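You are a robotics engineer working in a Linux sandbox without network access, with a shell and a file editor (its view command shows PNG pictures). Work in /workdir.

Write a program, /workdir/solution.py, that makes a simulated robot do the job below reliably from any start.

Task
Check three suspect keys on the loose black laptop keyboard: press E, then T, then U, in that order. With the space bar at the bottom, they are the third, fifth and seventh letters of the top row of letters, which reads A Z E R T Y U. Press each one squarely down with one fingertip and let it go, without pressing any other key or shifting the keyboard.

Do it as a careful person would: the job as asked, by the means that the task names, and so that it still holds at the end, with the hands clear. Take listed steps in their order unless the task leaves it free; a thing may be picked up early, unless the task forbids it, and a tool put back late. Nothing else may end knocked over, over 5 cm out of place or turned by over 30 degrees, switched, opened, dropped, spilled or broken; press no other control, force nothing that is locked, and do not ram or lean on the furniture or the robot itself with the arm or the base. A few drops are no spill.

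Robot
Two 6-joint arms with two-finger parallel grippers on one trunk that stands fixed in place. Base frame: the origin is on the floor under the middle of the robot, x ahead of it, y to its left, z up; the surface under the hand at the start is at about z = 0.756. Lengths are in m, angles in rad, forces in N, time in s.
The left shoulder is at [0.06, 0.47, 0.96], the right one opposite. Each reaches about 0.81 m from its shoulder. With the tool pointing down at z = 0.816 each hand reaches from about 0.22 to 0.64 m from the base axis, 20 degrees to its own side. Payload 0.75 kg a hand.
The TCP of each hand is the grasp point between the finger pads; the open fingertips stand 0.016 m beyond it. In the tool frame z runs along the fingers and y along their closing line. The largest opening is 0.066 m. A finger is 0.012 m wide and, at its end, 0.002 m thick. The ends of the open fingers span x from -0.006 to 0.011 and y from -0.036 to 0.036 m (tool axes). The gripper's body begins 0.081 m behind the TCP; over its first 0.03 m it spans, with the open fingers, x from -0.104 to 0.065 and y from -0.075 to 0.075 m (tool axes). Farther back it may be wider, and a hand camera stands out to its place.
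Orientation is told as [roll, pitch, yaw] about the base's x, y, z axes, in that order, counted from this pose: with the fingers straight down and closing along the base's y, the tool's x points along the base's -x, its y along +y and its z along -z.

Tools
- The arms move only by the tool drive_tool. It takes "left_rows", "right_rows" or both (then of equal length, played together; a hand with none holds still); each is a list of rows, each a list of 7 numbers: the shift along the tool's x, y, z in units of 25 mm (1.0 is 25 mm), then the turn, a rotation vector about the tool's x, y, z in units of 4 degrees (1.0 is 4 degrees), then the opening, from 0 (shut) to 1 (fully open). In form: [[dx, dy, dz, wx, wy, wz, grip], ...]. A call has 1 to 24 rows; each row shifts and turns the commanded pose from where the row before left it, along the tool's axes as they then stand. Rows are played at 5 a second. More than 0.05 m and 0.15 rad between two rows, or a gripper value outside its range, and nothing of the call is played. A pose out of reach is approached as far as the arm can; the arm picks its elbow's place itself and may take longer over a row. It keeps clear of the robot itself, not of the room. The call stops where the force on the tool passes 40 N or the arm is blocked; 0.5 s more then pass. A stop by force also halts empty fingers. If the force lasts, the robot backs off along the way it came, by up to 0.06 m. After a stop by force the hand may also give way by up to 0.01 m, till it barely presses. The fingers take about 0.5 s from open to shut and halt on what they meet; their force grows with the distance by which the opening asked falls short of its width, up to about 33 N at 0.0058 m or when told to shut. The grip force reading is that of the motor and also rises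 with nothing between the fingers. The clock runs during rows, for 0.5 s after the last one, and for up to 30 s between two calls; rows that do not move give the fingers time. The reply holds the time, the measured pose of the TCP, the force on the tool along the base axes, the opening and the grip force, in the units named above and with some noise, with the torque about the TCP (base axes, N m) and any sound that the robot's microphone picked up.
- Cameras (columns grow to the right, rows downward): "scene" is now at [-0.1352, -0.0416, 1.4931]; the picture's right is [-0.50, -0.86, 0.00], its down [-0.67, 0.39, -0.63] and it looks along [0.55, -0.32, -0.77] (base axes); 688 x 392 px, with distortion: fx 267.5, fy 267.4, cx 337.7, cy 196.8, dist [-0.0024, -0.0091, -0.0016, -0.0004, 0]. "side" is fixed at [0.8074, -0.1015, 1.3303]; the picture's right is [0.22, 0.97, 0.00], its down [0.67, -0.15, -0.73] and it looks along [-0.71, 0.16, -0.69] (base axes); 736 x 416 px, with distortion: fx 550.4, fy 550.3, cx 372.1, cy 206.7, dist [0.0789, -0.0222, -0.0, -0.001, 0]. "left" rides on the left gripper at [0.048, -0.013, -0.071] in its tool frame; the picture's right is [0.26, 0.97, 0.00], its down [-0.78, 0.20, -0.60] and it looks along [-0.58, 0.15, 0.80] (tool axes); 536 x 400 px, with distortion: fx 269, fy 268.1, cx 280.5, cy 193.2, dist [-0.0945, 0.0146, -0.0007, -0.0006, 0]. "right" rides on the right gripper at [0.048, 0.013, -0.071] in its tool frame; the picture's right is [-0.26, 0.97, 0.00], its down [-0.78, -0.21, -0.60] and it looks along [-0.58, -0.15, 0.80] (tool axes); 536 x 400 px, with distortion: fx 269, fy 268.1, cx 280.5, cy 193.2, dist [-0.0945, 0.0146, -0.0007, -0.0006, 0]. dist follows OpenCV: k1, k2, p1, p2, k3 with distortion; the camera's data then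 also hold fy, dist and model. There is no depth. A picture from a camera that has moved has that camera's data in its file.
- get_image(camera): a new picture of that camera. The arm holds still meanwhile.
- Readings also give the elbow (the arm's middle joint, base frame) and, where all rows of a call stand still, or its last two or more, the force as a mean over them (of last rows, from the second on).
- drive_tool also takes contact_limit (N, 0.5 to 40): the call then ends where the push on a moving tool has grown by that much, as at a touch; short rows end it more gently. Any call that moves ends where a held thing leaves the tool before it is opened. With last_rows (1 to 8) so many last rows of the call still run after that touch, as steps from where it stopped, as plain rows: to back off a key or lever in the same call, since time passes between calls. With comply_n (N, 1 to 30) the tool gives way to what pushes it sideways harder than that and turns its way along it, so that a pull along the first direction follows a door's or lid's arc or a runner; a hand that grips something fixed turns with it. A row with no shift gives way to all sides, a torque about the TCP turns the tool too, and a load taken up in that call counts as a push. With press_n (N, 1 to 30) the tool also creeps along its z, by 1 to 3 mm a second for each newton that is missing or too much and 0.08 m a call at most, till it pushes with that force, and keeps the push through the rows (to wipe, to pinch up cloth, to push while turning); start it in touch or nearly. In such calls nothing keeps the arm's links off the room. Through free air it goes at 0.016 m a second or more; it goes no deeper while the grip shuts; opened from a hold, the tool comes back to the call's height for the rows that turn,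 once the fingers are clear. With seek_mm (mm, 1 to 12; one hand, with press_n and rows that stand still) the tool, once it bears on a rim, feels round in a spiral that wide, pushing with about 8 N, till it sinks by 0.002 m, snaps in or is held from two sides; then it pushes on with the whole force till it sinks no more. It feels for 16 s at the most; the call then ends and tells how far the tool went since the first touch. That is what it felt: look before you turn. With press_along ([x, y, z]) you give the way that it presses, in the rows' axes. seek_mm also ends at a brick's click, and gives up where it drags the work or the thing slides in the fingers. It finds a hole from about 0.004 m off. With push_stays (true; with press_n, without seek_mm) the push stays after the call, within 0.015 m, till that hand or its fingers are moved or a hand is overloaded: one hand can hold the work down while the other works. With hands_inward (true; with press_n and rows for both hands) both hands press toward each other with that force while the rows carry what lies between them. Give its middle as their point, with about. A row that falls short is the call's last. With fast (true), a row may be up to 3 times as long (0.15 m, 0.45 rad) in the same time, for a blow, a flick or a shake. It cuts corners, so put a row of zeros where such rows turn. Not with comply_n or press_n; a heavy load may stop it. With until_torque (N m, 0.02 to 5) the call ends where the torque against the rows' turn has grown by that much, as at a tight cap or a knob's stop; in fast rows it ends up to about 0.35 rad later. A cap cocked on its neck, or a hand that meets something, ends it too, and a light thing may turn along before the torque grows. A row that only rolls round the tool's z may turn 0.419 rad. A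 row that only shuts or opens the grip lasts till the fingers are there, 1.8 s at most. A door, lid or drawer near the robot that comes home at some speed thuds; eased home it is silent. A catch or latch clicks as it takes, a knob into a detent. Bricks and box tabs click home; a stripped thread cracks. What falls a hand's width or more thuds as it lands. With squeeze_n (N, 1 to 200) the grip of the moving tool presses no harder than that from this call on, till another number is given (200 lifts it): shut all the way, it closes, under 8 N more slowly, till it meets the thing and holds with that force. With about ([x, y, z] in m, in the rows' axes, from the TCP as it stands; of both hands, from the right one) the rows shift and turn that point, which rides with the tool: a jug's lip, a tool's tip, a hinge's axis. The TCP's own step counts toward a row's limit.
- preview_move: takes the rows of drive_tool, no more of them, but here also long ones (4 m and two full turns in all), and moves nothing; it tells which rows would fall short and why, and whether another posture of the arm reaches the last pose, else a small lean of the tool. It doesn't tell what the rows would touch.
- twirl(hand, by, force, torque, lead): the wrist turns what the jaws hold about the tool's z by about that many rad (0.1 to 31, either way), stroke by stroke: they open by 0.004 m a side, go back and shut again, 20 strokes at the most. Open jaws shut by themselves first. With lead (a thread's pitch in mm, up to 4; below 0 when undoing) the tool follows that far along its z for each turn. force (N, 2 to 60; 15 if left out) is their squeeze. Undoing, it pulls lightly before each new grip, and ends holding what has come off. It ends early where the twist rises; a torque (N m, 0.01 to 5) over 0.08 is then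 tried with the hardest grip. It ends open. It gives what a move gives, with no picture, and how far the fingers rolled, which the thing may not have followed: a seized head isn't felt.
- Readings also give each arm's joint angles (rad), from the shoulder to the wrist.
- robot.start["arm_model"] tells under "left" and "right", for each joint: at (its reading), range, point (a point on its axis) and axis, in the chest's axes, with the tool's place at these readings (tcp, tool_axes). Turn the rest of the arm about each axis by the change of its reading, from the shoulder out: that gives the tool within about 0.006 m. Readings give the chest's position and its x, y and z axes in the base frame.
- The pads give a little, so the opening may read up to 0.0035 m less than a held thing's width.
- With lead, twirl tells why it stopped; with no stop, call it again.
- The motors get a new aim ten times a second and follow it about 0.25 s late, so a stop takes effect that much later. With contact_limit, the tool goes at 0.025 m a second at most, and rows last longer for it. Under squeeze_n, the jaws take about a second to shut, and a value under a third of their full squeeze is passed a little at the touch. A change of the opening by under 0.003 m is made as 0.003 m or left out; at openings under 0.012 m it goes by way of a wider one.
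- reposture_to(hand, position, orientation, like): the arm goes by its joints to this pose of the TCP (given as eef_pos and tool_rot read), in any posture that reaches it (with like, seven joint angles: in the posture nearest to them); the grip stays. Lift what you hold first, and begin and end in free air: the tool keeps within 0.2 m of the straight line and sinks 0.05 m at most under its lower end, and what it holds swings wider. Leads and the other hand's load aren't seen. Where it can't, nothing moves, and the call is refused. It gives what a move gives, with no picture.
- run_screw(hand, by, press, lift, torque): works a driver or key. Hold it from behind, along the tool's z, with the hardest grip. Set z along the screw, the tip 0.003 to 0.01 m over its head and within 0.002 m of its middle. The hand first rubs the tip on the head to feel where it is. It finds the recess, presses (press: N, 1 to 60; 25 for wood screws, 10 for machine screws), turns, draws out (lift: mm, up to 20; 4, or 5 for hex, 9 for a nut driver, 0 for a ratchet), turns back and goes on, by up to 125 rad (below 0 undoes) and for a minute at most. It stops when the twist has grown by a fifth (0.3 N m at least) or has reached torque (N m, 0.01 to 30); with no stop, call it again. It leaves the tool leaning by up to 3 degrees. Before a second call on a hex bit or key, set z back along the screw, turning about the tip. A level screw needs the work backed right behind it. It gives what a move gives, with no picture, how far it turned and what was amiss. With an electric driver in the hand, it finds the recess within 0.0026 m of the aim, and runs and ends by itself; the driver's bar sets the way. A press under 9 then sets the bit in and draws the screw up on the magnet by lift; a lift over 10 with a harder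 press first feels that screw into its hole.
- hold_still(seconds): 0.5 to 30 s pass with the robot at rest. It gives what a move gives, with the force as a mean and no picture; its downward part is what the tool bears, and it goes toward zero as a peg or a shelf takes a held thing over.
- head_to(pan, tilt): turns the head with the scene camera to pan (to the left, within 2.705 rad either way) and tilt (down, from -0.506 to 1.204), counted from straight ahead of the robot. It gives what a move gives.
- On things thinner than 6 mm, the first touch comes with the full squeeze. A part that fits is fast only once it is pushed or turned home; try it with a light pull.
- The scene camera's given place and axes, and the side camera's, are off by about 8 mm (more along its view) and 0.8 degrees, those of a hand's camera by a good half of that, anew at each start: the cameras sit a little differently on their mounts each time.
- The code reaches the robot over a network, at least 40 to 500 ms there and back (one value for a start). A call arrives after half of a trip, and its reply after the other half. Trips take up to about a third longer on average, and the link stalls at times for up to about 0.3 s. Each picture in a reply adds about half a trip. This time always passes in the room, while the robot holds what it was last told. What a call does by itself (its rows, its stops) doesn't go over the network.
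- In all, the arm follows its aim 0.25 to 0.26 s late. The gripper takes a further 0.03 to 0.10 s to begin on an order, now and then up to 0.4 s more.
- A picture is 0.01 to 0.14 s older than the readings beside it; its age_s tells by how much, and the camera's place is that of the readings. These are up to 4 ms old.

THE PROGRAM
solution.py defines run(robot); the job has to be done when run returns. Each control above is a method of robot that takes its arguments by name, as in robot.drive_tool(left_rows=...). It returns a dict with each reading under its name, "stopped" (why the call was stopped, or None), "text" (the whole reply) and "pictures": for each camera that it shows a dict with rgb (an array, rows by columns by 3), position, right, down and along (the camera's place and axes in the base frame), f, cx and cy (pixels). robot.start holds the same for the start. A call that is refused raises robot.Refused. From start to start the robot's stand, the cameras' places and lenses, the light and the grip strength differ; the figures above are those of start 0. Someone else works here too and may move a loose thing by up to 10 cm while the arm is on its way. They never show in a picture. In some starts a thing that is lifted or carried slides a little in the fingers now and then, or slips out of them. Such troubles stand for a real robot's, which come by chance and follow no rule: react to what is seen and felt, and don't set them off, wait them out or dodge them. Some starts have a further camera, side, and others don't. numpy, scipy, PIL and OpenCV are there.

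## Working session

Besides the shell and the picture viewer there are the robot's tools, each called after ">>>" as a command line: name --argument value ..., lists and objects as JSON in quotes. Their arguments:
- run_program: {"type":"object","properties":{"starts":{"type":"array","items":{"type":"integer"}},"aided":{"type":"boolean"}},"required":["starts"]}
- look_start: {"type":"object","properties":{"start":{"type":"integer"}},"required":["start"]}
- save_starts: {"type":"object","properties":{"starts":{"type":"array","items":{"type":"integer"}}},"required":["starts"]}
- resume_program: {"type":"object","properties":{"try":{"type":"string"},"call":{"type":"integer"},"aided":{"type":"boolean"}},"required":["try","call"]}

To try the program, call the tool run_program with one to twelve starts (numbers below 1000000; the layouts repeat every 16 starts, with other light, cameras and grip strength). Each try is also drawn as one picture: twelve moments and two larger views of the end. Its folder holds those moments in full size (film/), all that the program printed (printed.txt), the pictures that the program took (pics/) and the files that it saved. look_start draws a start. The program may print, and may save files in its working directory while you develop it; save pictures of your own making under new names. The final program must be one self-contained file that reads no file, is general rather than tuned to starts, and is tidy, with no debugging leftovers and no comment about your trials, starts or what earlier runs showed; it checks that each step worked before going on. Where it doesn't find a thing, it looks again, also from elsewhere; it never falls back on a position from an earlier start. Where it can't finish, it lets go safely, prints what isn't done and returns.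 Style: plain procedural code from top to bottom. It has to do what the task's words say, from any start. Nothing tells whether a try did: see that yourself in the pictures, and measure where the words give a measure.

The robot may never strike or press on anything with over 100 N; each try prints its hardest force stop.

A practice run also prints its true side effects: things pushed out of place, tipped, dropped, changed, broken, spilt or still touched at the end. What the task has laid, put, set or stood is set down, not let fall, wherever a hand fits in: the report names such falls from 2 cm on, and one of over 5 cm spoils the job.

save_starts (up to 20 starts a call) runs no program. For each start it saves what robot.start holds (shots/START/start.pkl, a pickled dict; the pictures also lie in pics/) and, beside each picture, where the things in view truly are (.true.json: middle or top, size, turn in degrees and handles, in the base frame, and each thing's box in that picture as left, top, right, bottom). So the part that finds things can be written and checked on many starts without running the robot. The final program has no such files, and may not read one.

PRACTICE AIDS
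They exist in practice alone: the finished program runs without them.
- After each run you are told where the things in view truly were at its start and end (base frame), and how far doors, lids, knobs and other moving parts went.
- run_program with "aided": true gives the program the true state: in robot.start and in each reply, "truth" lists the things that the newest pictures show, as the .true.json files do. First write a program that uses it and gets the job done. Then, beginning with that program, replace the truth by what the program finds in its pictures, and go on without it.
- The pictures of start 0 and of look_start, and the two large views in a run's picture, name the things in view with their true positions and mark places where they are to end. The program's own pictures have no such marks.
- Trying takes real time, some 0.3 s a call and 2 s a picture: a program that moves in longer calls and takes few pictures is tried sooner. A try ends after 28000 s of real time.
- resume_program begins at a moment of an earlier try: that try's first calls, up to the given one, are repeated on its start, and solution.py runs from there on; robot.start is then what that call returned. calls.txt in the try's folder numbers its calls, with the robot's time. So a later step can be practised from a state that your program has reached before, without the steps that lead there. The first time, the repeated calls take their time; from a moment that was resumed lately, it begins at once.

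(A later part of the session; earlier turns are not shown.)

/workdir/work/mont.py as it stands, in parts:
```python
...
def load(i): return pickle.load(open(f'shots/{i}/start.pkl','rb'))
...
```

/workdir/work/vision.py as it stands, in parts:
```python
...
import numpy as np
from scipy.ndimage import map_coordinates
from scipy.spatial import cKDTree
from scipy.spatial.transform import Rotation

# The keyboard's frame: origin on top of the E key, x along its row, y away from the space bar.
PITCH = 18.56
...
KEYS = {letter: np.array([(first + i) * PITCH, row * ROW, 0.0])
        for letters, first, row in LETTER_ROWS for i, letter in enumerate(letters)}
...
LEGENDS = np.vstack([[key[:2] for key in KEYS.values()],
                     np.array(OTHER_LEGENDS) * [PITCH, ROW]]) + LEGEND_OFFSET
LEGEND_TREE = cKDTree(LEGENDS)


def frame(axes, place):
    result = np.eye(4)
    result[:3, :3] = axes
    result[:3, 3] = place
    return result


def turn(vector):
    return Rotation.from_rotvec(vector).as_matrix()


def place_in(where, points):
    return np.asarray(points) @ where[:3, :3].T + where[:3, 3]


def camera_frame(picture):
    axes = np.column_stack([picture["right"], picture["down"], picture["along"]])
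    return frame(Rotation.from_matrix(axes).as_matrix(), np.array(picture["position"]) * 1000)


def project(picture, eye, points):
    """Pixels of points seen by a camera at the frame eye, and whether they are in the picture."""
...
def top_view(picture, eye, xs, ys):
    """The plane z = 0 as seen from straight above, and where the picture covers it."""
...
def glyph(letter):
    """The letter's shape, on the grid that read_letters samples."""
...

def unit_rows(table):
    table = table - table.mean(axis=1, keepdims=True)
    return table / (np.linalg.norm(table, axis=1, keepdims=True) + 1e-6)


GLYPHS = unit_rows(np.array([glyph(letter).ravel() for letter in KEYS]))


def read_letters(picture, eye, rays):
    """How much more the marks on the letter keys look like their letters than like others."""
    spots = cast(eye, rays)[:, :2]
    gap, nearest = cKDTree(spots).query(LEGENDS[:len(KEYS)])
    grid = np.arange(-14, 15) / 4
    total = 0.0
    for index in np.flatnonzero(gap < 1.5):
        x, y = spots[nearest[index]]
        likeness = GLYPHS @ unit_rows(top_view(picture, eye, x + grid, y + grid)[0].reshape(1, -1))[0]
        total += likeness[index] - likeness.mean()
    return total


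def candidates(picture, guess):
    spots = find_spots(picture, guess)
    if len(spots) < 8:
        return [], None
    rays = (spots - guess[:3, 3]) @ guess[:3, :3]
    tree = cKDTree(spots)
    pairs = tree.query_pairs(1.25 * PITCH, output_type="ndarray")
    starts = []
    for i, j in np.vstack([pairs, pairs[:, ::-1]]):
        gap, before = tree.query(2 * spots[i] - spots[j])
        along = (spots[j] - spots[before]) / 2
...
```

```bash
cd /workdir
cp work/motion.py work/motion_old.py
python3 - <<'E'
s=open('/workdir/work/vision.py').read()
s=s.replace("from scipy.ndimage import map_coordinates\n","")
s=s.replace('''def candidates(picture, guess):
''','''def candidates(picture, guess):
    """Ways to lay the legends over the picture, as (legends met, camera's frame), and the spots' rays."""
''')
open('/workdir/work/vision.py','w').write(s)
E
cat > work/motion.py <<'E'


def glimpse(picture):
    """The keyboard's rough frame from a picture taken from afar, or None."""
    camera = camera_frame(picture)
    fits, _ = candidates(picture, frame(camera[:3, :3], camera[:3, 3] - ROUGH_HEIGHT * UP))
    if not fits or fits[0][0] < 20:
        return None
    eye = fits[0][1]
    board = camera @ np.linalg.inv(eye)
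    ray = board[:3, 3] - camera[:3, 3]
    return levelled(frame(board[:3, :3], camera[:3, 3] + ray * (ROUGH_HEIGHT - camera[2, 3]) / ray[2]))


def levelled(board):
    return frame(turn([0, 0, np.arctan2(board[1, 0], board[0, 0])]), board[:3, 3])


def locate(picture, guess):
    """A hand camera's frame relative to the keyboard, or None where the letters leave a doubt."""
    fits, rays = candidates(picture, guess)
    rated = []
    for met, eye in fits[:8]:
        letters = read_letters(picture, eye, rays)
        expected = np.linalg.norm(eye[:2, 3] - guess[:2, 3]) < 4
        rated.append((met + 3 * letters + 2 * expected, met >= 10 and letters + 0.5 * expected > 0.7, eye))
    if not rated:
        return None
    merit, legible, eye = max(rated, key=lambda fit: fit[0])
    rivals = [fit[0] for fit in rated if np.linalg.norm(fit[2][:2, 3] - eye[:2, 3]) > 6]
    return eye if legible and merit - max(rivals, default=0) > 2.5 else None


def finger_outline(width):
    """Points on the outlines of the two fingers, in the tool's frame, and the outline's way at each."""
    lengths = np.linspace(1.5, 27, 16)[:, None]
    across = np.linspace(TIP_NEAR - 1, TIP_FAR + 1, 6)[:, None]
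    points = np.vstack([[TIP_NEAR, TIP_THICKNESS, TIP_DEPTH] + lengths * OUTER_EDGE,
                        [0, 0, TIP_DEPTH] + across * [1, 0, 0],
                        [TIP_FAR, 0, TIP_DEPTH] + lengths * FAR_EDGE]) + [0, width / 2, 0]
    ways = np.repeat([OUTER_EDGE, [1, 0, 0], FAR_EDGE], [16, 6, 16], axis=0)
    mirror = [1, -1, 1]
    return np.vstack([points, points * mirror]), np.vstack([ways, ways * mirror])


def outline_strength(picture, width, mount, shifts, blur):
    """For each shift of the camera on its mount, how clearly the colour changes across the fingers' outlines."""
    points, ways = finger_outline(width)
    tangent = project(picture, mount, points + 0.1 * ways)[0] - project(picture, mount, points)[0]
    normal = unit(tangent[:, ::-1] * [-1, 1]) * 1.4 * blur
    pixels = project(picture, mount, points - shifts[:, None])[0]
    image = np.sqrt(cv2.GaussianBlur(picture["rgb"].astype(np.float32), (0, 0), blur) + 10)
    one, other = (cv2.remap(image, (pixels + side * normal).astype(np.float32), None, cv2.INTER_LINEAR,
                            borderMode=cv2.BORDER_REPLICATE) for side in (1, -1))
    return np.tanh(np.linalg.norm(one - other, axis=2) / 2).mean(axis=1)


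def find_mount(arm):
    """Where the hand's camera truly sits in the tool's frame, going by the fingers in its pictures."""
    nominal, best = arm["nominal"], np.zeros(3)
    for span, step, blur in ((9, 1.0, 1.5), (1.5, 0.25, 0.7)):
        ticks = np.arange(-span, span + step / 2, step)
        shifts = best + np.stack(np.meshgrid(ticks, ticks, ticks), axis=-1).reshape(-1, 3)
        strength = np.mean([outline_strength(picture, width, nominal, shifts, blur)
                            for picture, width in arm["shots"]], axis=0)
        best = shifts[np.argmax(strength - 0.0005 * (shifts ** 2).sum(axis=1))]
    return frame(nominal[:3, :3], nominal[:3, 3] + best)


def take_readings(arm, reply):
    hand = arm["hand"]
    axes = Rotation.from_euler("xyz", reply[hand + "_tool_rot"]).as_matrix() @ TOOL_DOWN
    arm["tool"] = frame(axes, np.array(reply[hand + "_eef_pos"]) * 1000)
    arm["width"] = reply[hand + "_gripper_width"] * 1000
    arm["clicked"] = arm.get("clicked", False) or "click" in str(reply.get("heard"))


def make_arm(start, hand):
    shoulder = (np.array(start["chest position"])
                + start["arm_model"][hand]["point"][1] @ np.array(start["chest axes"])) * 1000
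    arm = {"hand": hand, "side": 1 if hand == "left" else -1, "shoulder": shoulder, "grip": 1.0, "at_work": False}
    take_readings(arm, start)
    picture = start["pictures"][hand]
    arm["mount"] = arm["nominal"] = np.linalg.inv(arm["tool"]) @ camera_frame(picture)
    arm["shots"] = [(picture, arm["width"])]
    return arm


def fingertips(arm, width):
    """The fingertips in the tool's frame: the pressing one, which is nearer to the shoulder, then the idle one."""
    half = arm["side"] * (width + TIP_THICKNESS) / 2
    return np.array([[(TIP_NEAR + TIP_FAR) / 2, y, TIP_DEPTH] for y in (half, -half)])


def drive(robot, arm, poses):
    """Take the hand from where it reads through these poses, one row for each."""
    rows = []
    for before, after in zip([arm["tool"]] + poses, poses):
        step = np.linalg.inv(before) @ after
        twist = Rotation.from_matrix(step[:3, :3]).as_rotvec()
        rows.append([*(step[:3, 3] / 25).tolist(), *(np.degrees(twist) / 4).tolist(), arm["grip"]])
    for first in range(0, len(rows), 24):
        reply = robot.drive_tool(**{arm["hand"] + "_rows": rows[first:first + 24]})
        take_readings(arm, reply)
        if reply["stopped"]:
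            raise RuntimeError(f"the {arm['hand']} arm was stopped: {reply['stopped']}")


def travel(robot, arm, goal):
    """A straight move through free air."""
    begin = arm["tool"]
    shift = goal[:3, 3] - begin[:3, 3]
    twist = Rotation.from_matrix(goal[:3, :3] @ begin[:3, :3].T).as_rotvec()
    count = int(np.ceil(max(4, np.linalg.norm(shift) / 22, np.linalg.norm(twist) / 0.08)))
    parts = 0.5 - 0.5 * np.cos(np.linspace(0, np.pi, count + 1)[1:])
    drive(robot, arm, [frame(turn(part * twist) @ begin[:3, :3], begin[:3, 3] + part * shift) for part in parts])
    if np.linalg.norm(arm["tool"][:3, 3] - goal[:3, 3]) > 60:
        raise RuntimeError(f"the {arm['hand']} arm did not get where it was sent")


def hinges(arm):
    """A point on the axis and the axis of the wrist's pitch, the shoulder and the waist."""
    wrist = place_in(arm["tool"], [0, 0, -WRIST_TO_TCP])
    pitch = unit(np.cross(UP, wrist - arm["shoulder"]))
    return (wrist, pitch), (arm["shoulder"], pitch), (arm["shoulder"], UP)


def swing(robot, arm, angles, pace):
    """Turn wrist, shoulder and waist by these angles, at most by pace in a row; the other joints stay."""
    count = int(np.abs(angles).max() / pace) + 1
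    poses = []
    for part in np.arange(1, count + 1) / count:
        pose = arm["tool"]
        for (point, axis), angle in zip(hinges(arm), angles):
            axes = turn(part * angle * axis)
            pose = frame(axes, point - axes @ point) @ pose
        poses.append(pose)
    drive(robot, arm, poses)


def nudge(robot, arm, shift):
    """Shift the pressing fingertip a little. The shoulder only goes down: it sticks when it turns round."""
    tip = place_in(arm["tool"], fingertips(arm, arm["width"])[0])
    ways = np.column_stack([np.cross(axis, tip - point) for point, axis in hinges(arm)])
    angles = np.linalg.solve(ways, shift)
    if angles[1] < 0:
        angles = np.insert(np.linalg.solve(ways[:2, ::2], shift[:2]), 1, 0)
    swing(robot, arm, angles, 0.008)


def lift(robot, arm, rise):
    """Raise the hand with the shoulder alone, so that no other joint scrapes the finger over the keys."""
    goal = arm["tool"][2, 3] + rise
    for _ in range(5):
        swing(robot, arm, np.array([0, -0.04 - (goal - arm["tool"][2, 3]) / WRIST_REACH, 0]), 0.025)
        if arm["tool"][2, 3] > goal - 10:
            return
    raise RuntimeError(f"the {arm['hand']} arm does not rise")


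def park(robot, arm):
    """Take the hand up and back toward its shoulder, clear of the table and of the other arm."""
    arm["at_work"] = False
    if arm["tool"][2, 3] < CLEAR_HEIGHT:
        lift(robot, arm, CLEAR_HEIGHT - arm["tool"][2, 3])
    goal = frame(TOOL_DOWN, arm["shoulder"] * [1, 0.7, 1] + [240, 0, 70])
    if np.linalg.norm(arm["tool"][:3, 3] - goal[:3, 3]) > 60:
        travel(robot, arm, goal)


def search(robot, arms):
    """Look for the keyboard anew, with the arms out of the way: as the cameras stand, then from other places."""
    for arm in arms:
        park(robot, arm)
    views = [(camera, None) for camera in ("scene", "side") if camera in robot.start["pictures"]]
    for camera, pan in views + [("scene", pan) for pan in (0, 0.6, -0.6, 1.2, -1.2)]:
        if pan is not None:
            robot.head_to(pan=pan, tilt=0.9)
        board = glimpse(robot.get_image(camera=camera)["pictures"][camera])
        if board is not None:
            return board
    for arm in arms:
        for bearing in np.array([-0.8, -0.2, 0.4]) * arm["side"]:
            axes = turn([0, 0, bearing])
            travel(robot, arm, frame(axes @ TOOL_DOWN, arm["shoulder"] + axes @ [420, 0, 20]))
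            board = glimpse(robot.get_image(camera=arm["hand"])["pictures"][arm["hand"]])
            if board is not None:
                return board
        park(robot, arm)
    raise RuntimeError("the keyboard was not found")


def hover_pose(arm, board, letter, height):
    """The pose with the pressing fingertip over the key, and its lean in degrees.

    The hand leans away from the shoulder, which keeps the idle finger off the keys and gives reach.
    """
    point, up = place_in(board, KEYS[letter] + height * UP), board[:3, 2]
    sideways = unit(np.cross(point - arm["shoulder"], up))
    tip = fingertips(arm, PRESS_GRIP * FULL_OPENING)[0]
    for lean in range(LEAST_LEAN, MOST_LEAN + 2):
        along = turn(np.radians(lean) * sideways) @ -up
        across = arm["side"] * sideways
        axes = np.column_stack([across, np.cross(along, across), along])
        pose = frame(axes, point - axes @ tip)
        reach = np.linalg.norm(place_in(pose, [0, 0, -WRIST_TO_TCP]) - arm["shoulder"])
        if reach < WRIST_REACH + lean - LEAST_LEAN:
            break
    return pose, lean


def choose_arm(arms, board, letter):
    """The arm that can press the key most squarely; the one at work goes on if it is nearly as good."""
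    leans = [hover_pose(arm, board, letter, HOVER)[1] for arm in arms]
    if min(leans) > MOST_LEAN:
        raise RuntimeError(f"the {letter} key is out of reach")
    return arms[np.argmin([lean - 6 * (arm["at_work"] and lean <= MOST_LEAN) for arm, lean in zip(arms, leans)])]


def hand_picture(robot, arm):
    return robot.get_image(camera=arm["hand"])["pictures"][arm["hand"]]


def sight(arm, picture, board):
    """The keyboard's frame as the hand's camera sees it, in the terms of this arm's readings, or None."""
    camera = camera_frame(picture) @ np.linalg.inv(arm["nominal"]) @ arm["mount"]
    eye = locate(picture, np.linalg.inv(board) @ camera)
    return None if eye is None else camera @ np.linalg.inv(eye)


def tips_from_key(arm, board, letter):
    """Where the two fingertips are from the middle of the key's top, in the keyboard's axes."""
    return place_in(np.linalg.inv(board) @ arm["tool"], fingertips(arm, arm["width"])) - KEYS[letter]


def survey(robot, arm, board, letter):
    """Come in from above, measuring fingers and keyboard. Gives the keyboard's frame, or None if it is lost."""
    for height, back, grip in SURVEY:
        arm["grip"] = grip
        pose = hover_pose(arm, board, letter, height)[0]
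        travel(robot, arm, pose @ frame(np.eye(3), [back, 0, 0]))
        picture = hand_picture(robot, arm)
        arm["shots"].append((picture, arm["width"]))
        arm["mount"] = find_mount(arm)
        board = sight(arm, picture, board)
        if board is None:
            return None
    arm["at_work"] = True
    return board


def settle(robot, arm, board, letter, height):
    """Bring the fingertip down to this height over the key, going by the arm's readings."""
    for _ in range(10):
        miss = tips_from_key(arm, board, letter)[0] - height * UP
        if arm["clicked"] or (np.linalg.norm(miss[:2]) < 0.5 + 0.03 * height and miss[2] < 0.5 + 0.15 * height):
            return
        nudge(robot, arm, -board[:3, :3] @ miss)


def line_up(robot, arm, board, letter):
    """Go down in stages, looking after each. Gives the keyboard's frame, or None, and whether to press."""
    travel(robot, arm, hover_pose(arm, board, letter, HOVER)[0])
    arm["clicked"] = False
    for height in STAGES:
        settle(robot, arm, board, letter, height)
        if arm["clicked"]:
            return board, True
        before, board = board, sight(arm, hand_picture(robot, arm), board)
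        if board is None:
            return None, False
        moved = np.linalg.norm(place_in(board, KEYS[letter]) - place_in(before, KEYS[letter]))
        if moved > 3 + 0.2 * height:
            return board, False
        tip, idle = tips_from_key(arm, board, letter)
        if height == STAGES[-1] and np.linalg.norm(tip[:2]) < 1.5:
            return board, idle[2] - tip[2] > 4.5
    return board, False


def press(robot, arm, board, letter):
    """Push the key down till it clicks and a little more, to its stop. Gives a picture taken there."""
    for _ in range(12):
        if arm["clicked"]:
            nudge(robot, arm, -2.0 * board[:3, 2])
            break
        tip = tips_from_key(arm, board, letter)[0]
        nudge(robot, arm, -board[:3, :3] @ [*(tip[:2] * (tip[2] > 1.5)), 1.3])
    return hand_picture(robot, arm)


def check_key(robot, arms, board, letter):
    """Press one key and let it go. Gives the keyboard's frame as last seen."""
    for _ in range(10):
        if board is None:
            board = search(robot, arms)
        arm = choose_arm(arms, board, letter)
        if not arm["at_work"]:
            park(robot, next(other for other in arms if other is not arm))
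            board = survey(robot, arm, levelled(board), letter)
            continue
        board, ready = line_up(robot, arm, board, letter)
        if ready:
            break
        lift(robot, arm, 40)
    else:
        raise RuntimeError(f"the fingertip could not be lined up with the {letter} key")
    picture = press(robot, arm, board, letter)
    held = dict(arm)
    lift(robot, arm, 45)
    seen = sight(held, picture, board)
    board = board if seen is None else seen
    tip = tips_from_key(held, board, letter)[0]
    if np.abs(tip[:2]).max() > 6:
        raise RuntimeError(f"the fingertip came down beside the {letter} key")
    if not held["clicked"] and (seen is None or tip[2] > -1):
        raise RuntimeError(f"the {letter} key did not go down")
    print(f"{letter} pressed and let go, {np.linalg.norm(tip[:2]):.1f} mm from its middle")
    return board


def run(robot):
    arms = [make_arm(robot.start, hand) for hand in ("left", "right")]
    pictures = robot.start["pictures"]
    glimpses = (glimpse(pictures[camera]) for camera in ("scene", "side", "left", "right") if camera in pictures)
    board = next((board for board in glimpses if board is not None), None)
    to_do = list(SUSPECT_KEYS)
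    try:
        while to_do:
            board = check_key(robot, arms, board, to_do[0])
            to_do.pop(0)
    except (RuntimeError, robot.Refused) as trouble:
        print(f"Not done: {', '.join(to_do)}, because {trouble}")
    for arm in arms:
        try:
            park(robot, arm)
        except (RuntimeError, robot.Refused) as trouble:
            print(f"Not done: taking the {arm['hand']} hand clear, because {trouble}")
E
python3 - <<'E'
s=open('/workdir/work/vision.py').read()
s='''"""Presses the E, T and U keys of a loose AZERTY keyboard with one fingertip.

The keyboard is found by laying its pattern of legends over the pictures. The hand's camera sees both the
legends and the fingers, so it steers the fingertip onto each key. Lengths are in mm, angles in rad.
"""
'''+s
s=s.replace('''# The keyboard's frame: origin''','''SUSPECT_KEYS = "ETU"

# The keyboard's frame: origin''')
s=s.replace('''LEGEND_TREE = cKDTree(LEGENDS)
''','''LEGEND_TREE = cKDTree(LEGENDS)
ROUGH_HEIGHT = 763.0  # of the keys, only for looks from afar

# The fingers, in the tool's frame.
TIP_DEPTH, TIP_NEAR, TIP_FAR, TIP_THICKNESS = 16.0, 8.7, -1.2, 2.0
OUTER_EDGE = np.array([0.2, 0.435, -1.0])
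FAR_EDGE = np.array([-0.354, 0.098, -1.0])
FULL_OPENING = 66.0

# The arms.
UP = np.array([0.0, 0.0, 1.0])
TOOL_DOWN = np.diag([-1.0, 1.0, -1.0])
WRIST_TO_TCP = 200.0
WRIST_REACH = 565.0  # from the shoulder, with the elbow still well bent
LEAST_LEAN, MOST_LEAN = 14, 48  # degrees
CLEAR_HEIGHT = ROUGH_HEIGHT + 150

# The way down to a key; heights are those of the fingertip over it.
PRESS_GRIP = 0.6
SURVEY = ((160, 50, 1.0), (125, 30, 0.3), (90, 10, PRESS_GRIP))  # height, shift to the camera's side, grip
HOVER = 60
STAGES = (35, 14, 4, 4, 4)
''')
s=s.replace('''def place_in(where, points):''','''def unit(vectors):
    return vectors / (np.linalg.norm(vectors, axis=-1, keepdims=True) + 1e-9)


def place_in(where, points):''')
s=s.replace('''def unit_rows(table):
    table = table - table.mean(axis=1, keepdims=True)
    return table / (np.linalg.norm(table, axis=1, keepdims=True) + 1e-6)


GLYPHS = unit_rows(np.array([glyph(letter).ravel() for letter in KEYS]))
''','''def pattern(image):
    return unit(image.ravel() - image.mean())


GLYPHS = np.array([pattern(glyph(letter)) for letter in KEYS])
''')
s=s.replace("GLYPHS @ unit_rows(top_view(picture, eye, x + grid, y + grid)[0].reshape(1, -1))[0]","GLYPHS @ pattern(top_view(picture, eye, x + grid, y + grid)[0])")
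open('/workdir/work/vision.py','w').write(s)
E
cat > work/devtail.py <<'E'


_run, _locate, _sight, _nudge, _find_mount, _glimpse = run, locate, sight, nudge, find_mount, glimpse
_hover, _line_up, _lift = hover_pose, line_up, lift
_S = {}
def locate(picture, guess):
    global candidates
    real = candidates
    got = real(picture, guess)
    candidates = lambda p, g: got
    try:
        eye = _locate(picture, guess)
    finally:
        candidates = real
    _S["fits"] = " ".join("%.0f/%.1f" % (m, read_letters(picture, e, got[1])) for m, e in got[0][:3])
    return eye
def glimpse(picture):
    b = _glimpse(picture)
    print("glimpse", None if b is None else (b[:3, 3], round(float(np.degrees(np.arctan2(b[1, 0], b[0, 0]))))))
    return b
def sight(arm, picture, board):
    b = _sight(arm, picture, board)
    if b is None:
        print("  SEE none", _S["fits"])
    else:
        t = tips_from_key(arm, b, _S["letter"])
        tool = np.linalg.inv(b) @ arm["tool"]
        print("  SEE", arm["hand"], _S["letter"], "tip", t[0], "idle %.1f lean %.1f" % (t[1][2] - t[0][2], np.degrees(np.arccos(-tool[2, 2]))), "E at", b[:3, 3],
              "rot", np.degrees(Rotation.from_matrix(b[:3, :3]).as_euler("ZYX")), "fits", _S["fits"])
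    return b
def hover_pose(arm, board, letter, height):
    _S["letter"] = letter
    return _hover(arm, board, letter, height)
def find_mount(arm):
    m = _find_mount(arm)
    print("  mount", (m - arm["nominal"])[:3, 3], [round(float(outline_strength(p, w, m, np.zeros((1, 3)), 0.7)[0]), 2) for p, w in arm["shots"]])
    return m
def nudge(robot, arm, shift):
    tip = fingertips(arm, arm["width"])[0]
    a = place_in(arm["tool"], tip)
    _nudge(robot, arm, shift)
    out = unit((a - arm["shoulder"]) * [1, 1, 0]); R = np.array([out, np.cross(UP, out), UP])
    print("      nudge", R @ shift, "went", R @ (place_in(arm["tool"], tip) - a), "F %.0f" % _S["F"], "CLICK" * arm["clicked"])
def lift(robot, arm, rise):
    a = arm["tool"][:3, 3]
    _lift(robot, arm, rise)
    print("    lift", rise, "went", arm["tool"][:3, 3] - a)
def run(robot):
    import pickle
    np.set_printoptions(precision=1, suppress=True, linewidth=200, floatmode="fixed")
    log = [("start", {}, robot.start)]
    class Spy:
        start = robot.start
        Refused = robot.Refused
        def __getattr__(self, name):
            def call(**k):
                r = getattr(robot, name)(**k); log.append((name, k, r))
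                if "left_wrist_force" in r:
                    _S["F"] = max(np.linalg.norm(r[h + "_wrist_force"]) for h in ("left", "right") if h + "_rows" in k or name != "drive_tool")
                    _S["Fmax"] = max(_S.get("Fmax", 0), _S["F"]); _S["clock"] = r["clock"]
                if r.get("heard"): _S.setdefault("heard", []).append(r["heard"])
                if r.get("stopped"): print("STOPPED", r["stopped"])
                return r
            return call
    out = []
    import builtins
    real = builtins.print
    def quiet(*a):
        out.append(" ".join(str(x) for x in a))
        if not out[-1].startswith((" ", "glimpse")): real(out[-1])
    globals()["print"] = quiet
    try:
        _run(Spy())
    finally:
        print("heard", _S.get("heard"), "Fmax %.0f" % _S.get("Fmax", 0), "clock", _S.get("clock"), "calls", len(log))
        open("trace.txt", "w").write("\n".join(out) + "\n")
        pickle.dump(log, open("log.pkl", "wb"))
E
cat > work/build.sh <<'E'
#!/bin/bash
cd /workdir
if [ "$1" = dev ]; then cat work/vision.py work/motion.py work/devtail.py > solution.py; else cat work/vision.py work/motion.py > solution.py; fi
python3 -c "import solution"
E
chmod +x work/build.sh; work/build.sh dev; python3 - <<'E'
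import sys,pickle,time,json,glob; sys.path.insert(0,'/workdir')
import solution as S, numpy as np
np.set_printoptions(precision=0,suppress=True,linewidth=200)
_,PK=pickle.load(open('work/keys.pkl','rb'))
for i in range(16):
    st=pickle.load(open(f'shots/{i}/start.pkl','rb'))
    arms=[S.make_arm(st,h) for h in ('left','right')]
    out=[]
    for c in ('scene','side','left','right'):
        if c not in st['pictures']: continue
        b=S._glimpse(st['pictures'][c]); out.append(None if b is None else b[:2,3]-PK[i,:2])
    board=S.frame(S.turn([0,0,PK[i,2]]),[*PK[i,:2],765])
    print(i,out,[[S.hover_pose(a,board,l,60)[1] for l in 'ETU'] for a in arms],[a['tool'][:3,3] for a in arms])
print(arms[0]['shoulder'],arms[1]['shoulder'],S.hover_pose(arms[0],board,'E',60)[0].round(2).tolist())
E
```

```text
0 [array([1., 5.]), array([-3., -7.]), array([ 1., -9.]), array([ 19., -10.])] [[14, 20, 26], [28, 22, 16]] [array([393., 142., 933.]), array([ 330., -127., 1019.])]
1 [array([19., -3.]), array([-15.,  -4.]), array([14., -4.]), array([23., 15.])] [[14, 14, 19], [36, 30, 23]] [array([ 436.,  283., 1011.]), array([ 282.,  -70., 1047.])]
2 [array([-7.,  8.]), array([-6.,  0.]), array([-0., -5.]), array([29., 19.])] [[14, 17, 23], [34, 29, 23]] [array([ 320.,  153., 1016.]), array([ 330., -127., 1022.])]
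3 [array([12., 21.]), array([-14.,  -5.]), None, array([12., 33.])] [[14, 14, 14], [41, 35, 29]] [array([455., 307., 970.]), array([283., -58., 952.])]
4 [array([-6., -2.]), array([-4., -1.]), array([ -3., -19.]), array([-26.,  -1.])] [[14, 14, 18], [38, 31, 25]] [array([ 350.,  229., 1024.]), array([ 342.,  -92., 1018.])]
5 [array([13.,  8.]), array([ 4., -1.]), array([ 3., -5.]), None] [[14, 14, 14], [49, 49, 49]] [array([ 313.,  384., 1027.]), array([288.,  19., 915.])]
6 [array([-0., -4.]), array([ -6., -11.]), array([-7.,  7.]), array([-7.,  9.])] [[14, 16, 22], [21, 15, 14]] [array([385., 163., 987.]), array([ 414., -210.,  979.])]
7 [array([1., 6.]), array([0., 1.]), None, array([-9.,  2.])] [[14, 14, 14], [34, 27, 21]] [array([432., 335., 973.]), array([286., -44., 908.])]
8 [array([-2.,  9.]), array([ 0., -8.]), array([ -1., -14.]), array([-11.,   9.])] [[20, 25, 31], [23, 16, 14]] [array([ 341.,   97., 1028.]), array([ 365., -203., 1016.])]
9 [array([ 3., 14.]), array([-7., -5.]), array([ 5., 11.]), array([-2., -5.])] [[14, 14, 17], [38, 32, 26]] [array([ 446.,  304., 1010.]), array([405., -99., 939.])]
10 [array([10.,  0.]), array([-1., -9.]), array([-5.,  1.]), array([ -8., -13.])] [[20, 25, 31], [22, 16, 14]] [array([384., 165., 942.]), array([ 368., -198.,  934.])]
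11 [array([ 3., -2.]), array([-9.,  4.]), array([12.,  1.]), array([12., 11.])] [[14, 18, 24], [28, 22, 16]] [array([373., 188., 943.]), array([ 374., -188., 1012.])]
12 [array([-8., -8.]), array([1., 4.]), array([13., 24.]), array([-9., -2.])] [[19, 25, 31], [29, 23, 18]] [array([ 313.,  166., 1044.]), array([ 380., -173.,  974.])]
13 [array([ -8., -15.]), array([-0.,  4.]), array([ 22., -28.]), array([-5., 16.])] [[18, 24, 29], [29, 22, 16]] [array([ 376.,  181., 1006.]), array([ 386., -160.,  958.])]
14 [array([16., -1.]), array([-3.,  6.]), array([-13., -17.]), array([-5., 17.])] [[21, 27, 33], [28, 22, 17]] [array([ 333.,  121., 1045.]), array([ 367., -200.,  947.])]
15 [array([ -2., -15.]), array([-16.,  14.]), array([-17.,  -5.]), array([-14.,  12.])] [[20, 25, 30], [27, 21, 15]] [array([ 338.,  105., 1044.]), array([ 378., -178.,  973.])]
[ 60. 470. 960.] [  60. -470.  960.] [[-0.72, -0.65, 0.24, 497.52], [-0.69, 0.68, -0.25, 16.94], [0.0, -0.34, -0.94, 847.15], [0.0, 0.0, 0.0, 1.0]]
```

>>> run_program --starts '[0]'

```text
start 0: the program ran to its end; ended at 111 s after 82 calls; force stops 0; side effects: none; picture: runs/006_start0/film.png
truly, at the start (base frame, m): e key middle [0.468, 0.044, 0.761], slid to -0.0 (shut 0.0, open 0.002); t key middle [0.468, 0.007, 0.761], slid to -0.0 (shut 0.0, open 0.002); u key middle [0.468, -0.03, 0.761], slid to -0.0 (shut 0.0, open 0.002); bottom row first key middle [0.411, 0.107, 0.761], slid to -0.0 (shut 0.0, open 0.002); lower row first key middle [0.43, 0.106, 0.761], slid to -0.0 (shut 0.0, open 0.002); bottom row second key middle [0.411, 0.086, 0.761], slid to -0.0 (shut 0.0, open 0.002); lower row second key middle [0.43, 0.086, 0.761], slid to -0.0 (shut 0.0, open 0.002); home row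 first key middle [0.449, 0.102, 0.761], slid to -0.0 (shut 0.0, open 0.002); bottom row third key middle [0.411, 0.068, 0.761], slid to -0.0 (shut 0.0, open 0.002); upper row first key middle [0.467, 0.104, 0.761], slid to -0.0 (shut 0.0, open 0.002); w key middle [0.43, 0.067, 0.761], slid to -0.0 (shut 0.0, open 0.002); q key middle [0.449, 0.076, 0.761], slid to -0.0 (shut 0.0, open 0.002); bottom row fourth key middle [0.411, 0.049, 0.761], slid to -0.0 (shut 0.0, open 0.002); a key middle [0.468, 0.081, 0.761], slid to -0.0 (shut 0.0, open 0.002); number row first key middle [0.486, 0.109, 0.761], slid to -0.0 (shut 0.0, open 0.002); x key middle [0.43, 0.049, 0.761], slid to -0.0 (shut 0.0, open 0.002)
truly, at the end (base frame, m): e key middle [0.468, 0.044, 0.761], slid to -0.0 (shut 0.0, open 0.002); t key middle [0.468, 0.007, 0.761], slid to -0.0 (shut 0.0, open 0.002); u key middle [0.468, -0.03, 0.761], slid to -0.0 (shut 0.0, open 0.002); lower row seventeenth key middle [0.422, -0.225, 0.761], slid to -0.0 (shut 0.0, open 0.002); bottom row thirteenth key middle [0.412, -0.207, 0.761], slid to -0.0 (shut 0.0, open 0.002); lower row sixteenth key middle [0.431, -0.207, 0.761], slid to -0.0 (shut 0.0, open 0.002); bottom row twelfth key middle [0.412, -0.179, 0.761], slid to -0.0 (shut 0.0, open 0.002); upper row eighteenth key middle [0.46, -0.225, 0.761], slid to -0.0 (shut 0.0, open 0.002); lower row fifteenth key middle [0.431, -0.188, 0.761], slid to -0.0 (shut 0.0, open 0.002); home row sixteenth key middle [0.45, -0.207, 0.761], slid to -0.0 (shut 0.0, open 0.002); home row fifteenth key middle [0.45, -0.188, 0.761], slid to -0.0 (shut 0.0, open 0.002); lower row fourteenth key middle [0.431, -0.17, 0.761], slid to -0.0 (shut 0.0, open 0.002); upper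 row seventeenth key middle [0.469, -0.207, 0.761], slid to -0.0 (shut 0.0, open 0.002); bottom row eleventh key middle [0.412, -0.151, 0.761], slid to -0.0 (shut 0.0, open 0.002); number row eighteenth key middle [0.488, -0.225, 0.761], slid to -0.0 (shut 0.0, open 0.002); home row fourteenth key middle [0.45, -0.17, 0.761], slid to -0.0 (shut 0.0, open 0.002)
truly, parts that move: e key slides from 0 (shut) to 2 (open) mm: -0 at the start, -0 to 1.6 on the way, -0 at the end; t key slides from 0 (shut) to 2 (open) mm: -0 at the start, -0 to 1.6 on the way, -0 at the end; u key slides from 0 (shut) to 2 (open) mm: -0 at the start, -0 to 1.6 on the way, -0 at the end; bottom row first key slides from 0 (shut) to 2 (open) mm: -0 at the start, -0 to -0 on the way, -0 at the end; lower row first key slides from 0 (shut) to 2 (open) mm: -0 at the start, -0 to -0 on the way, -0 at the end; bottom row second key slides from 0 (shut) to 2 (open) mm: -0 at the start, -0 to -0 on the way, -0 at the end; lower row second key slides from 0 (shut) to 2 (open) mm: -0 at the start, -0 to -0 on the way, -0 at the end; home row first key slides from 0 (shut) to 2 (open) mm: -0 at the start, -0 to -0 on the way, -0 at the end
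E pressed and let go, 1.0 mm from its middle
T pressed and let go, 0.8 mm from its middle
U pressed and let go, 0.8 mm from its middle
heard ['click', 'click', 'click'] Fmax 30 clock 110.5 calls 83
```

```bash
cd /workdir && cat runs/006_start0/trace.txt; ls runs/006_start0 runs/006_start0/pics
```

```text
glimpse (array([468.6,  49.3, 763.0]), -90)
  mount [ 3.8  2.2 -0.5] [0.57, 0.78]
  SEE left E tip [ 17.3 -44.3 160.3] idle 20.6 lean 17.6 E at [467.6  40.3 763.8] rot [-90.8  -0.7  -0.1] fits 43/2.6 39/-0.2 37/-0.1
  mount [ 3.8  2.2 -0.5] [0.57, 0.78, 0.72]
  SEE left E tip [ 33.4 -14.2 130.5] idle 6.5 lean 17.3 E at [467.5  41.0 763.8] rot [-90.8  -1.3  -0.3] fits 40/3.2 35/-0.4 33/-0.1
  mount [ 3.8  2.2 -0.5] [0.57, 0.78, 0.72, 0.7]
  SEE left E tip [ 7.5 -8.2 89.6] idle 11.1 lean 15.3 E at [467.2  41.7 764.0] rot [-90.7  -1.2  -0.4] fits 36/3.1 33/-0.3 31/-0.0
      nudge [  2.7   0.6 -21.2] went [  2.9   0.3 -21.0] F 18 
  SEE left E tip [ 1.0  0.4 35.0] idle 9.7 lean 13.4 E at [466.8  42.4 764.2] rot [-90.5  -1.0  -0.2] fits 30/2.5 28/0.2 27/-0.3
      nudge [ -0.8   0.1 -21.0] went [ -0.2   1.6 -20.4] F 18 
      nudge [-0.5 -1.5 -0.7] went [ 0.4 -0.1 -0.1] F 9 
      nudge [-1.0 -1.4 -0.5] went [-1.5 -1.3 -1.9] F 19 
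  SEE left E tip [-0.2 -0.2 12.8] idle 8.9 lean 12.3 E at [466.8  42.8 764.0] rot [-90.6  -0.7   0.2] fits 29/2.4 27/0.2 26/-0.4
      nudge [ 0.4 -0.0 -8.8] went [-0.1  0.1 -6.3] F 13 
      nudge [ 0.5 -0.1 -2.5] went [-1.0  0.0 -4.9] F 25 
      nudge [ 1.5 -0.1  2.5] went [3.6 0.1 0.4] F 3 
      nudge [-2.1 -0.3  2.0] went [-1.4 -0.3 -0.4] F 16 
      nudge [-0.7  0.1  2.4] went [0.0 0.0 0.0] F 3 
      nudge [-0.7  0.1  2.4] went [-1.0  0.0 -0.1] F 10 
  SEE left E tip [-0.1 -0.2  1.3] idle 8.6 lean 12.0 E at [466.7  43.0 764.2] rot [-90.5  -0.9   0.2] fits 27/2.2 25/0.0 24/-0.3
      nudge [ 0.0 -0.0 -1.3] went [0.0 0.0 0.0] F 7 
      nudge [ 0.0 -0.0 -1.3] went [-0.3  0.1 -0.9] F 7 
      nudge [ 0.0 -0.0 -1.3] went [-0.0 -0.3 -0.7] F 6 
      nudge [ 0.0 -0.0 -1.3] went [-0.4  0.1 -2.1] F 6 CLICK
      nudge [ 0.0 -0.0 -2.0] went [ 0.4 -0.4 -0.3] F 8 CLICK
    lift 45 went [ 8.0 -8.3 42.7]
  SEE left E tip [-0.1 -1.0 -2.6] idle 8.7 lean 12.0 E at [466.9  42.9 764.0] rot [-90.5  -0.8   0.0] fits 25/2.2 23/0.1 22/-0.3
E pressed and let go, 1.0 mm from its middle
      nudge [  2.2  -2.0 -22.5] went [ 7.2 -3.4  2.0] F 9 
      nudge [ -5.0   1.4 -24.5] went [ -3.0   0.0 -17.9] F 12 
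      nudge [-2.0  1.3 -6.6] went [-2.0  0.3 -9.4] F 26 
  SEE left T tip [ 0.3 -1.4 32.3] idle 13.2 lean 18.4 E at [467.6  42.6 764.0] rot [-90.5  -0.8   0.1] fits 27/3.2 25/-0.5 25/-0.3
      nudge [  0.9   1.1 -18.3] went [  1.4   2.2 -14.7] F 5 
      nudge [-0.5 -1.1 -3.6] went [-0.3  0.3 -4.0] F 16 
      nudge [-0.2 -1.4  0.4] went [-0.6  0.0 -1.5] F 12 
      nudge [ 0.4 -1.4  2.0] went [-0.2 -1.8 -0.2] F 26 
  SEE left T tip [-0.2 -0.7 11.8] idle 13.0 lean 18.1 E at [467.6  42.6 764.1] rot [-90.5  -0.7   0.1] fits 26/2.9 25/-0.4 24/-0.3
      nudge [ 0.7  0.4 -7.8] went [-0.6 -0.5 -7.8] F 19 
      nudge [1.3 0.9 0.0] went [ 2.0 -0.1 -0.5] F 11 
      nudge [-0.8  1.0  0.5] went [ 0.8  0.0 -0.5] F 9 
      nudge [-1.6  1.0  1.0] went [-0.6  1.8 -0.2] F 10 
      nudge [-1.0 -0.9  1.2] went [-1.8  0.6  0.0] F 13 
      nudge [ 0.8 -1.5  1.2] went [-0.2 -1.0 -0.1] F 14 
      nudge [ 1.0 -0.5  1.3] went [ 1.4 -0.3  0.2] F 4 
  SEE left T tip [0.3 0.4 3.3] idle 12.8 lean 17.9 E at [467.6  42.8 763.7] rot [-90.5  -0.7   0.3] fits 26/2.9 24/-0.3 23/-0.5
      nudge [-0.4 -0.1 -1.3] went [ 0.7 -0.0 -0.4] F 9 
      nudge [-1.2 -0.1 -1.3] went [-0.5 -0.5 -0.1] F 3 
      nudge [-0.6  0.4 -1.3] went [-1.8  0.0 -2.1] F 8 
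      nudge [ 0.0 -0.0 -1.3] went [-0.1 -0.1 -0.1] F 8 
      nudge [ 0.0 -0.0 -1.3] went [ 0.0  0.2 -0.4] F 7 
      nudge [ 0.0 -0.0 -1.3] went [ 0.2  0.0 -1.2] F 8 
      nudge [ 0.0 -0.0 -1.3] went [ 0.2 -0.1 -1.2] F 8 CLICK
      nudge [ 0.0 -0.0 -2.0] went [ 0.1 -0.1 -0.1] F 13 CLICK
    lift 45 went [ 6.8 -7.9 43.3]
  SEE left T tip [-0.3 -0.8 -2.4] idle 12.8 lean 17.8 E at [467.6  42.9 763.8] rot [-90.5  -0.7   0.3] fits 28/3.0 27/-0.4 26/-0.2
T pressed and let go, 0.8 mm from its middle
    lift 86.0 went [  8.3 -10.2 124.2]
  mount [ 1.0 -2.2  0.0] [0.75, 0.63]
  SEE right U tip [-15.9 -45.7 164.1] idle 23.0 lean 20.0 E at [475.0  42.8 761.8] rot [-90.7  -1.8   2.8] fits 49/1.3 45/-0.2 43/-0.2
  mount [ 1.0 -2.2  0.0] [0.75, 0.63, 0.83]
  SEE right U tip [-27.6 -15.6 133.6] idle 7.4 lean 19.5 E at [473.3  45.0 761.5] rot [-90.5  -1.9   2.7] fits 40/1.8 38/-0.4 35/-0.3
  mount [ 1.0 -2.2  0.0] [0.75, 0.63, 0.83, 0.75]
  SEE right U tip [-5.7 -5.5 91.1] idle 13.1 lean 18.5 E at [470.8  46.6 760.3] rot [-90.1  -1.9   2.5] fits 33/1.9 31/-0.5 30/0.0
      nudge [  2.1  -0.5 -20.9] went [  1.3  -0.0 -20.5] F 17 
  SEE right U tip [ 2.2  1.6 36.2] idle 11.4 lean 16.1 E at [467.8  48.5 759.2] rot [-89.7  -2.0   2.4] fits 28/-0.3 28/2.2 27/-0.1
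      nudge [  0.6   1.5 -22.3] went [  0.7   0.2 -21.8] F 17 
      nudge [-0.1  1.3 -0.5] went [0.5 0.3 0.1] F 8 
      nudge [-0.5  1.0 -0.6] went [-0.7  0.8 -1.8] F 24 
  SEE right U tip [ 1.3  1.3 12.7] idle 11.3 lean 15.9 E at [466.4  49.5 759.1] rot [-89.6  -2.0   2.2] fits 26/2.0 25/-0.5 23/-0.1
      nudge [ 0.1  1.3 -8.8] went [ 0.2  0.2 -7.5] F 12 
      nudge [-0.2  1.2 -1.3] went [ 0.5  1.4 -0.2] F 8 
      nudge [-0.7 -0.2 -1.1] went [-0.5  0.2 -2.7] F 21 
  SEE right U tip [-0.1  0.3  2.0] idle 11.2 lean 15.8 E at [465.7  49.9 759.6] rot [-89.5  -1.9   2.2] fits 25/2.0 24/-0.2 24/-0.2
      nudge [-0.3  0.1 -1.3] went [-0.6  0.1 -1.3] F 16 
      nudge [ 0.0 -0.1 -1.3] went [-0.6  0.2 -2.1] F 25 CLICK
      nudge [ 0.0 -0.1 -2.0] went [0.0 0.0 0.0] F 13 CLICK
    lift 45 went [ 6.5  9.9 45.0]
  SEE right U tip [ 0.7 -0.4 -1.0] idle 11.0 lean 15.6 E at [465.4  50.2 759.2] rot [-89.5  -1.9   2.1] fits 22/1.9 20/-0.1 20/0.0
U pressed and let go, 0.8 mm from its middle
    lift 86.20000000000005 went [  9.2  10.5 123.3]
heard ['click', 'click', 'click'] Fmax 30 clock 110.5 calls 83
runs/006_start0:
calls.txt
film
film.png
log.pkl
pics
printed.txt
solution.py
trace.txt

runs/006_start0/pics:
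000_left.json
000_left.png
000_right.json
000_right.png
000_scene.json
000_scene.png
000_side.json
000_side.png
004_left.json
004_left.png
006_left.json
006_left.png
009_left.json
009_left.png
012_left.json
012_left.png
017_left.json
017_left.png
025_left.json
025_left.png
032_left.json
032_left.png
040_left.json
040_left.png
046_left.json
046_left.png
055_left.json
055_left.png
066_left.json
066_left.png
072_right.json
072_right.png
075_right.json
075_right.png
077_right.json
077_right.png
081_right.json
081_right.png
086_right.json
086_right.png
090_right.json
090_right.png
095_right.json
095_right.png
```

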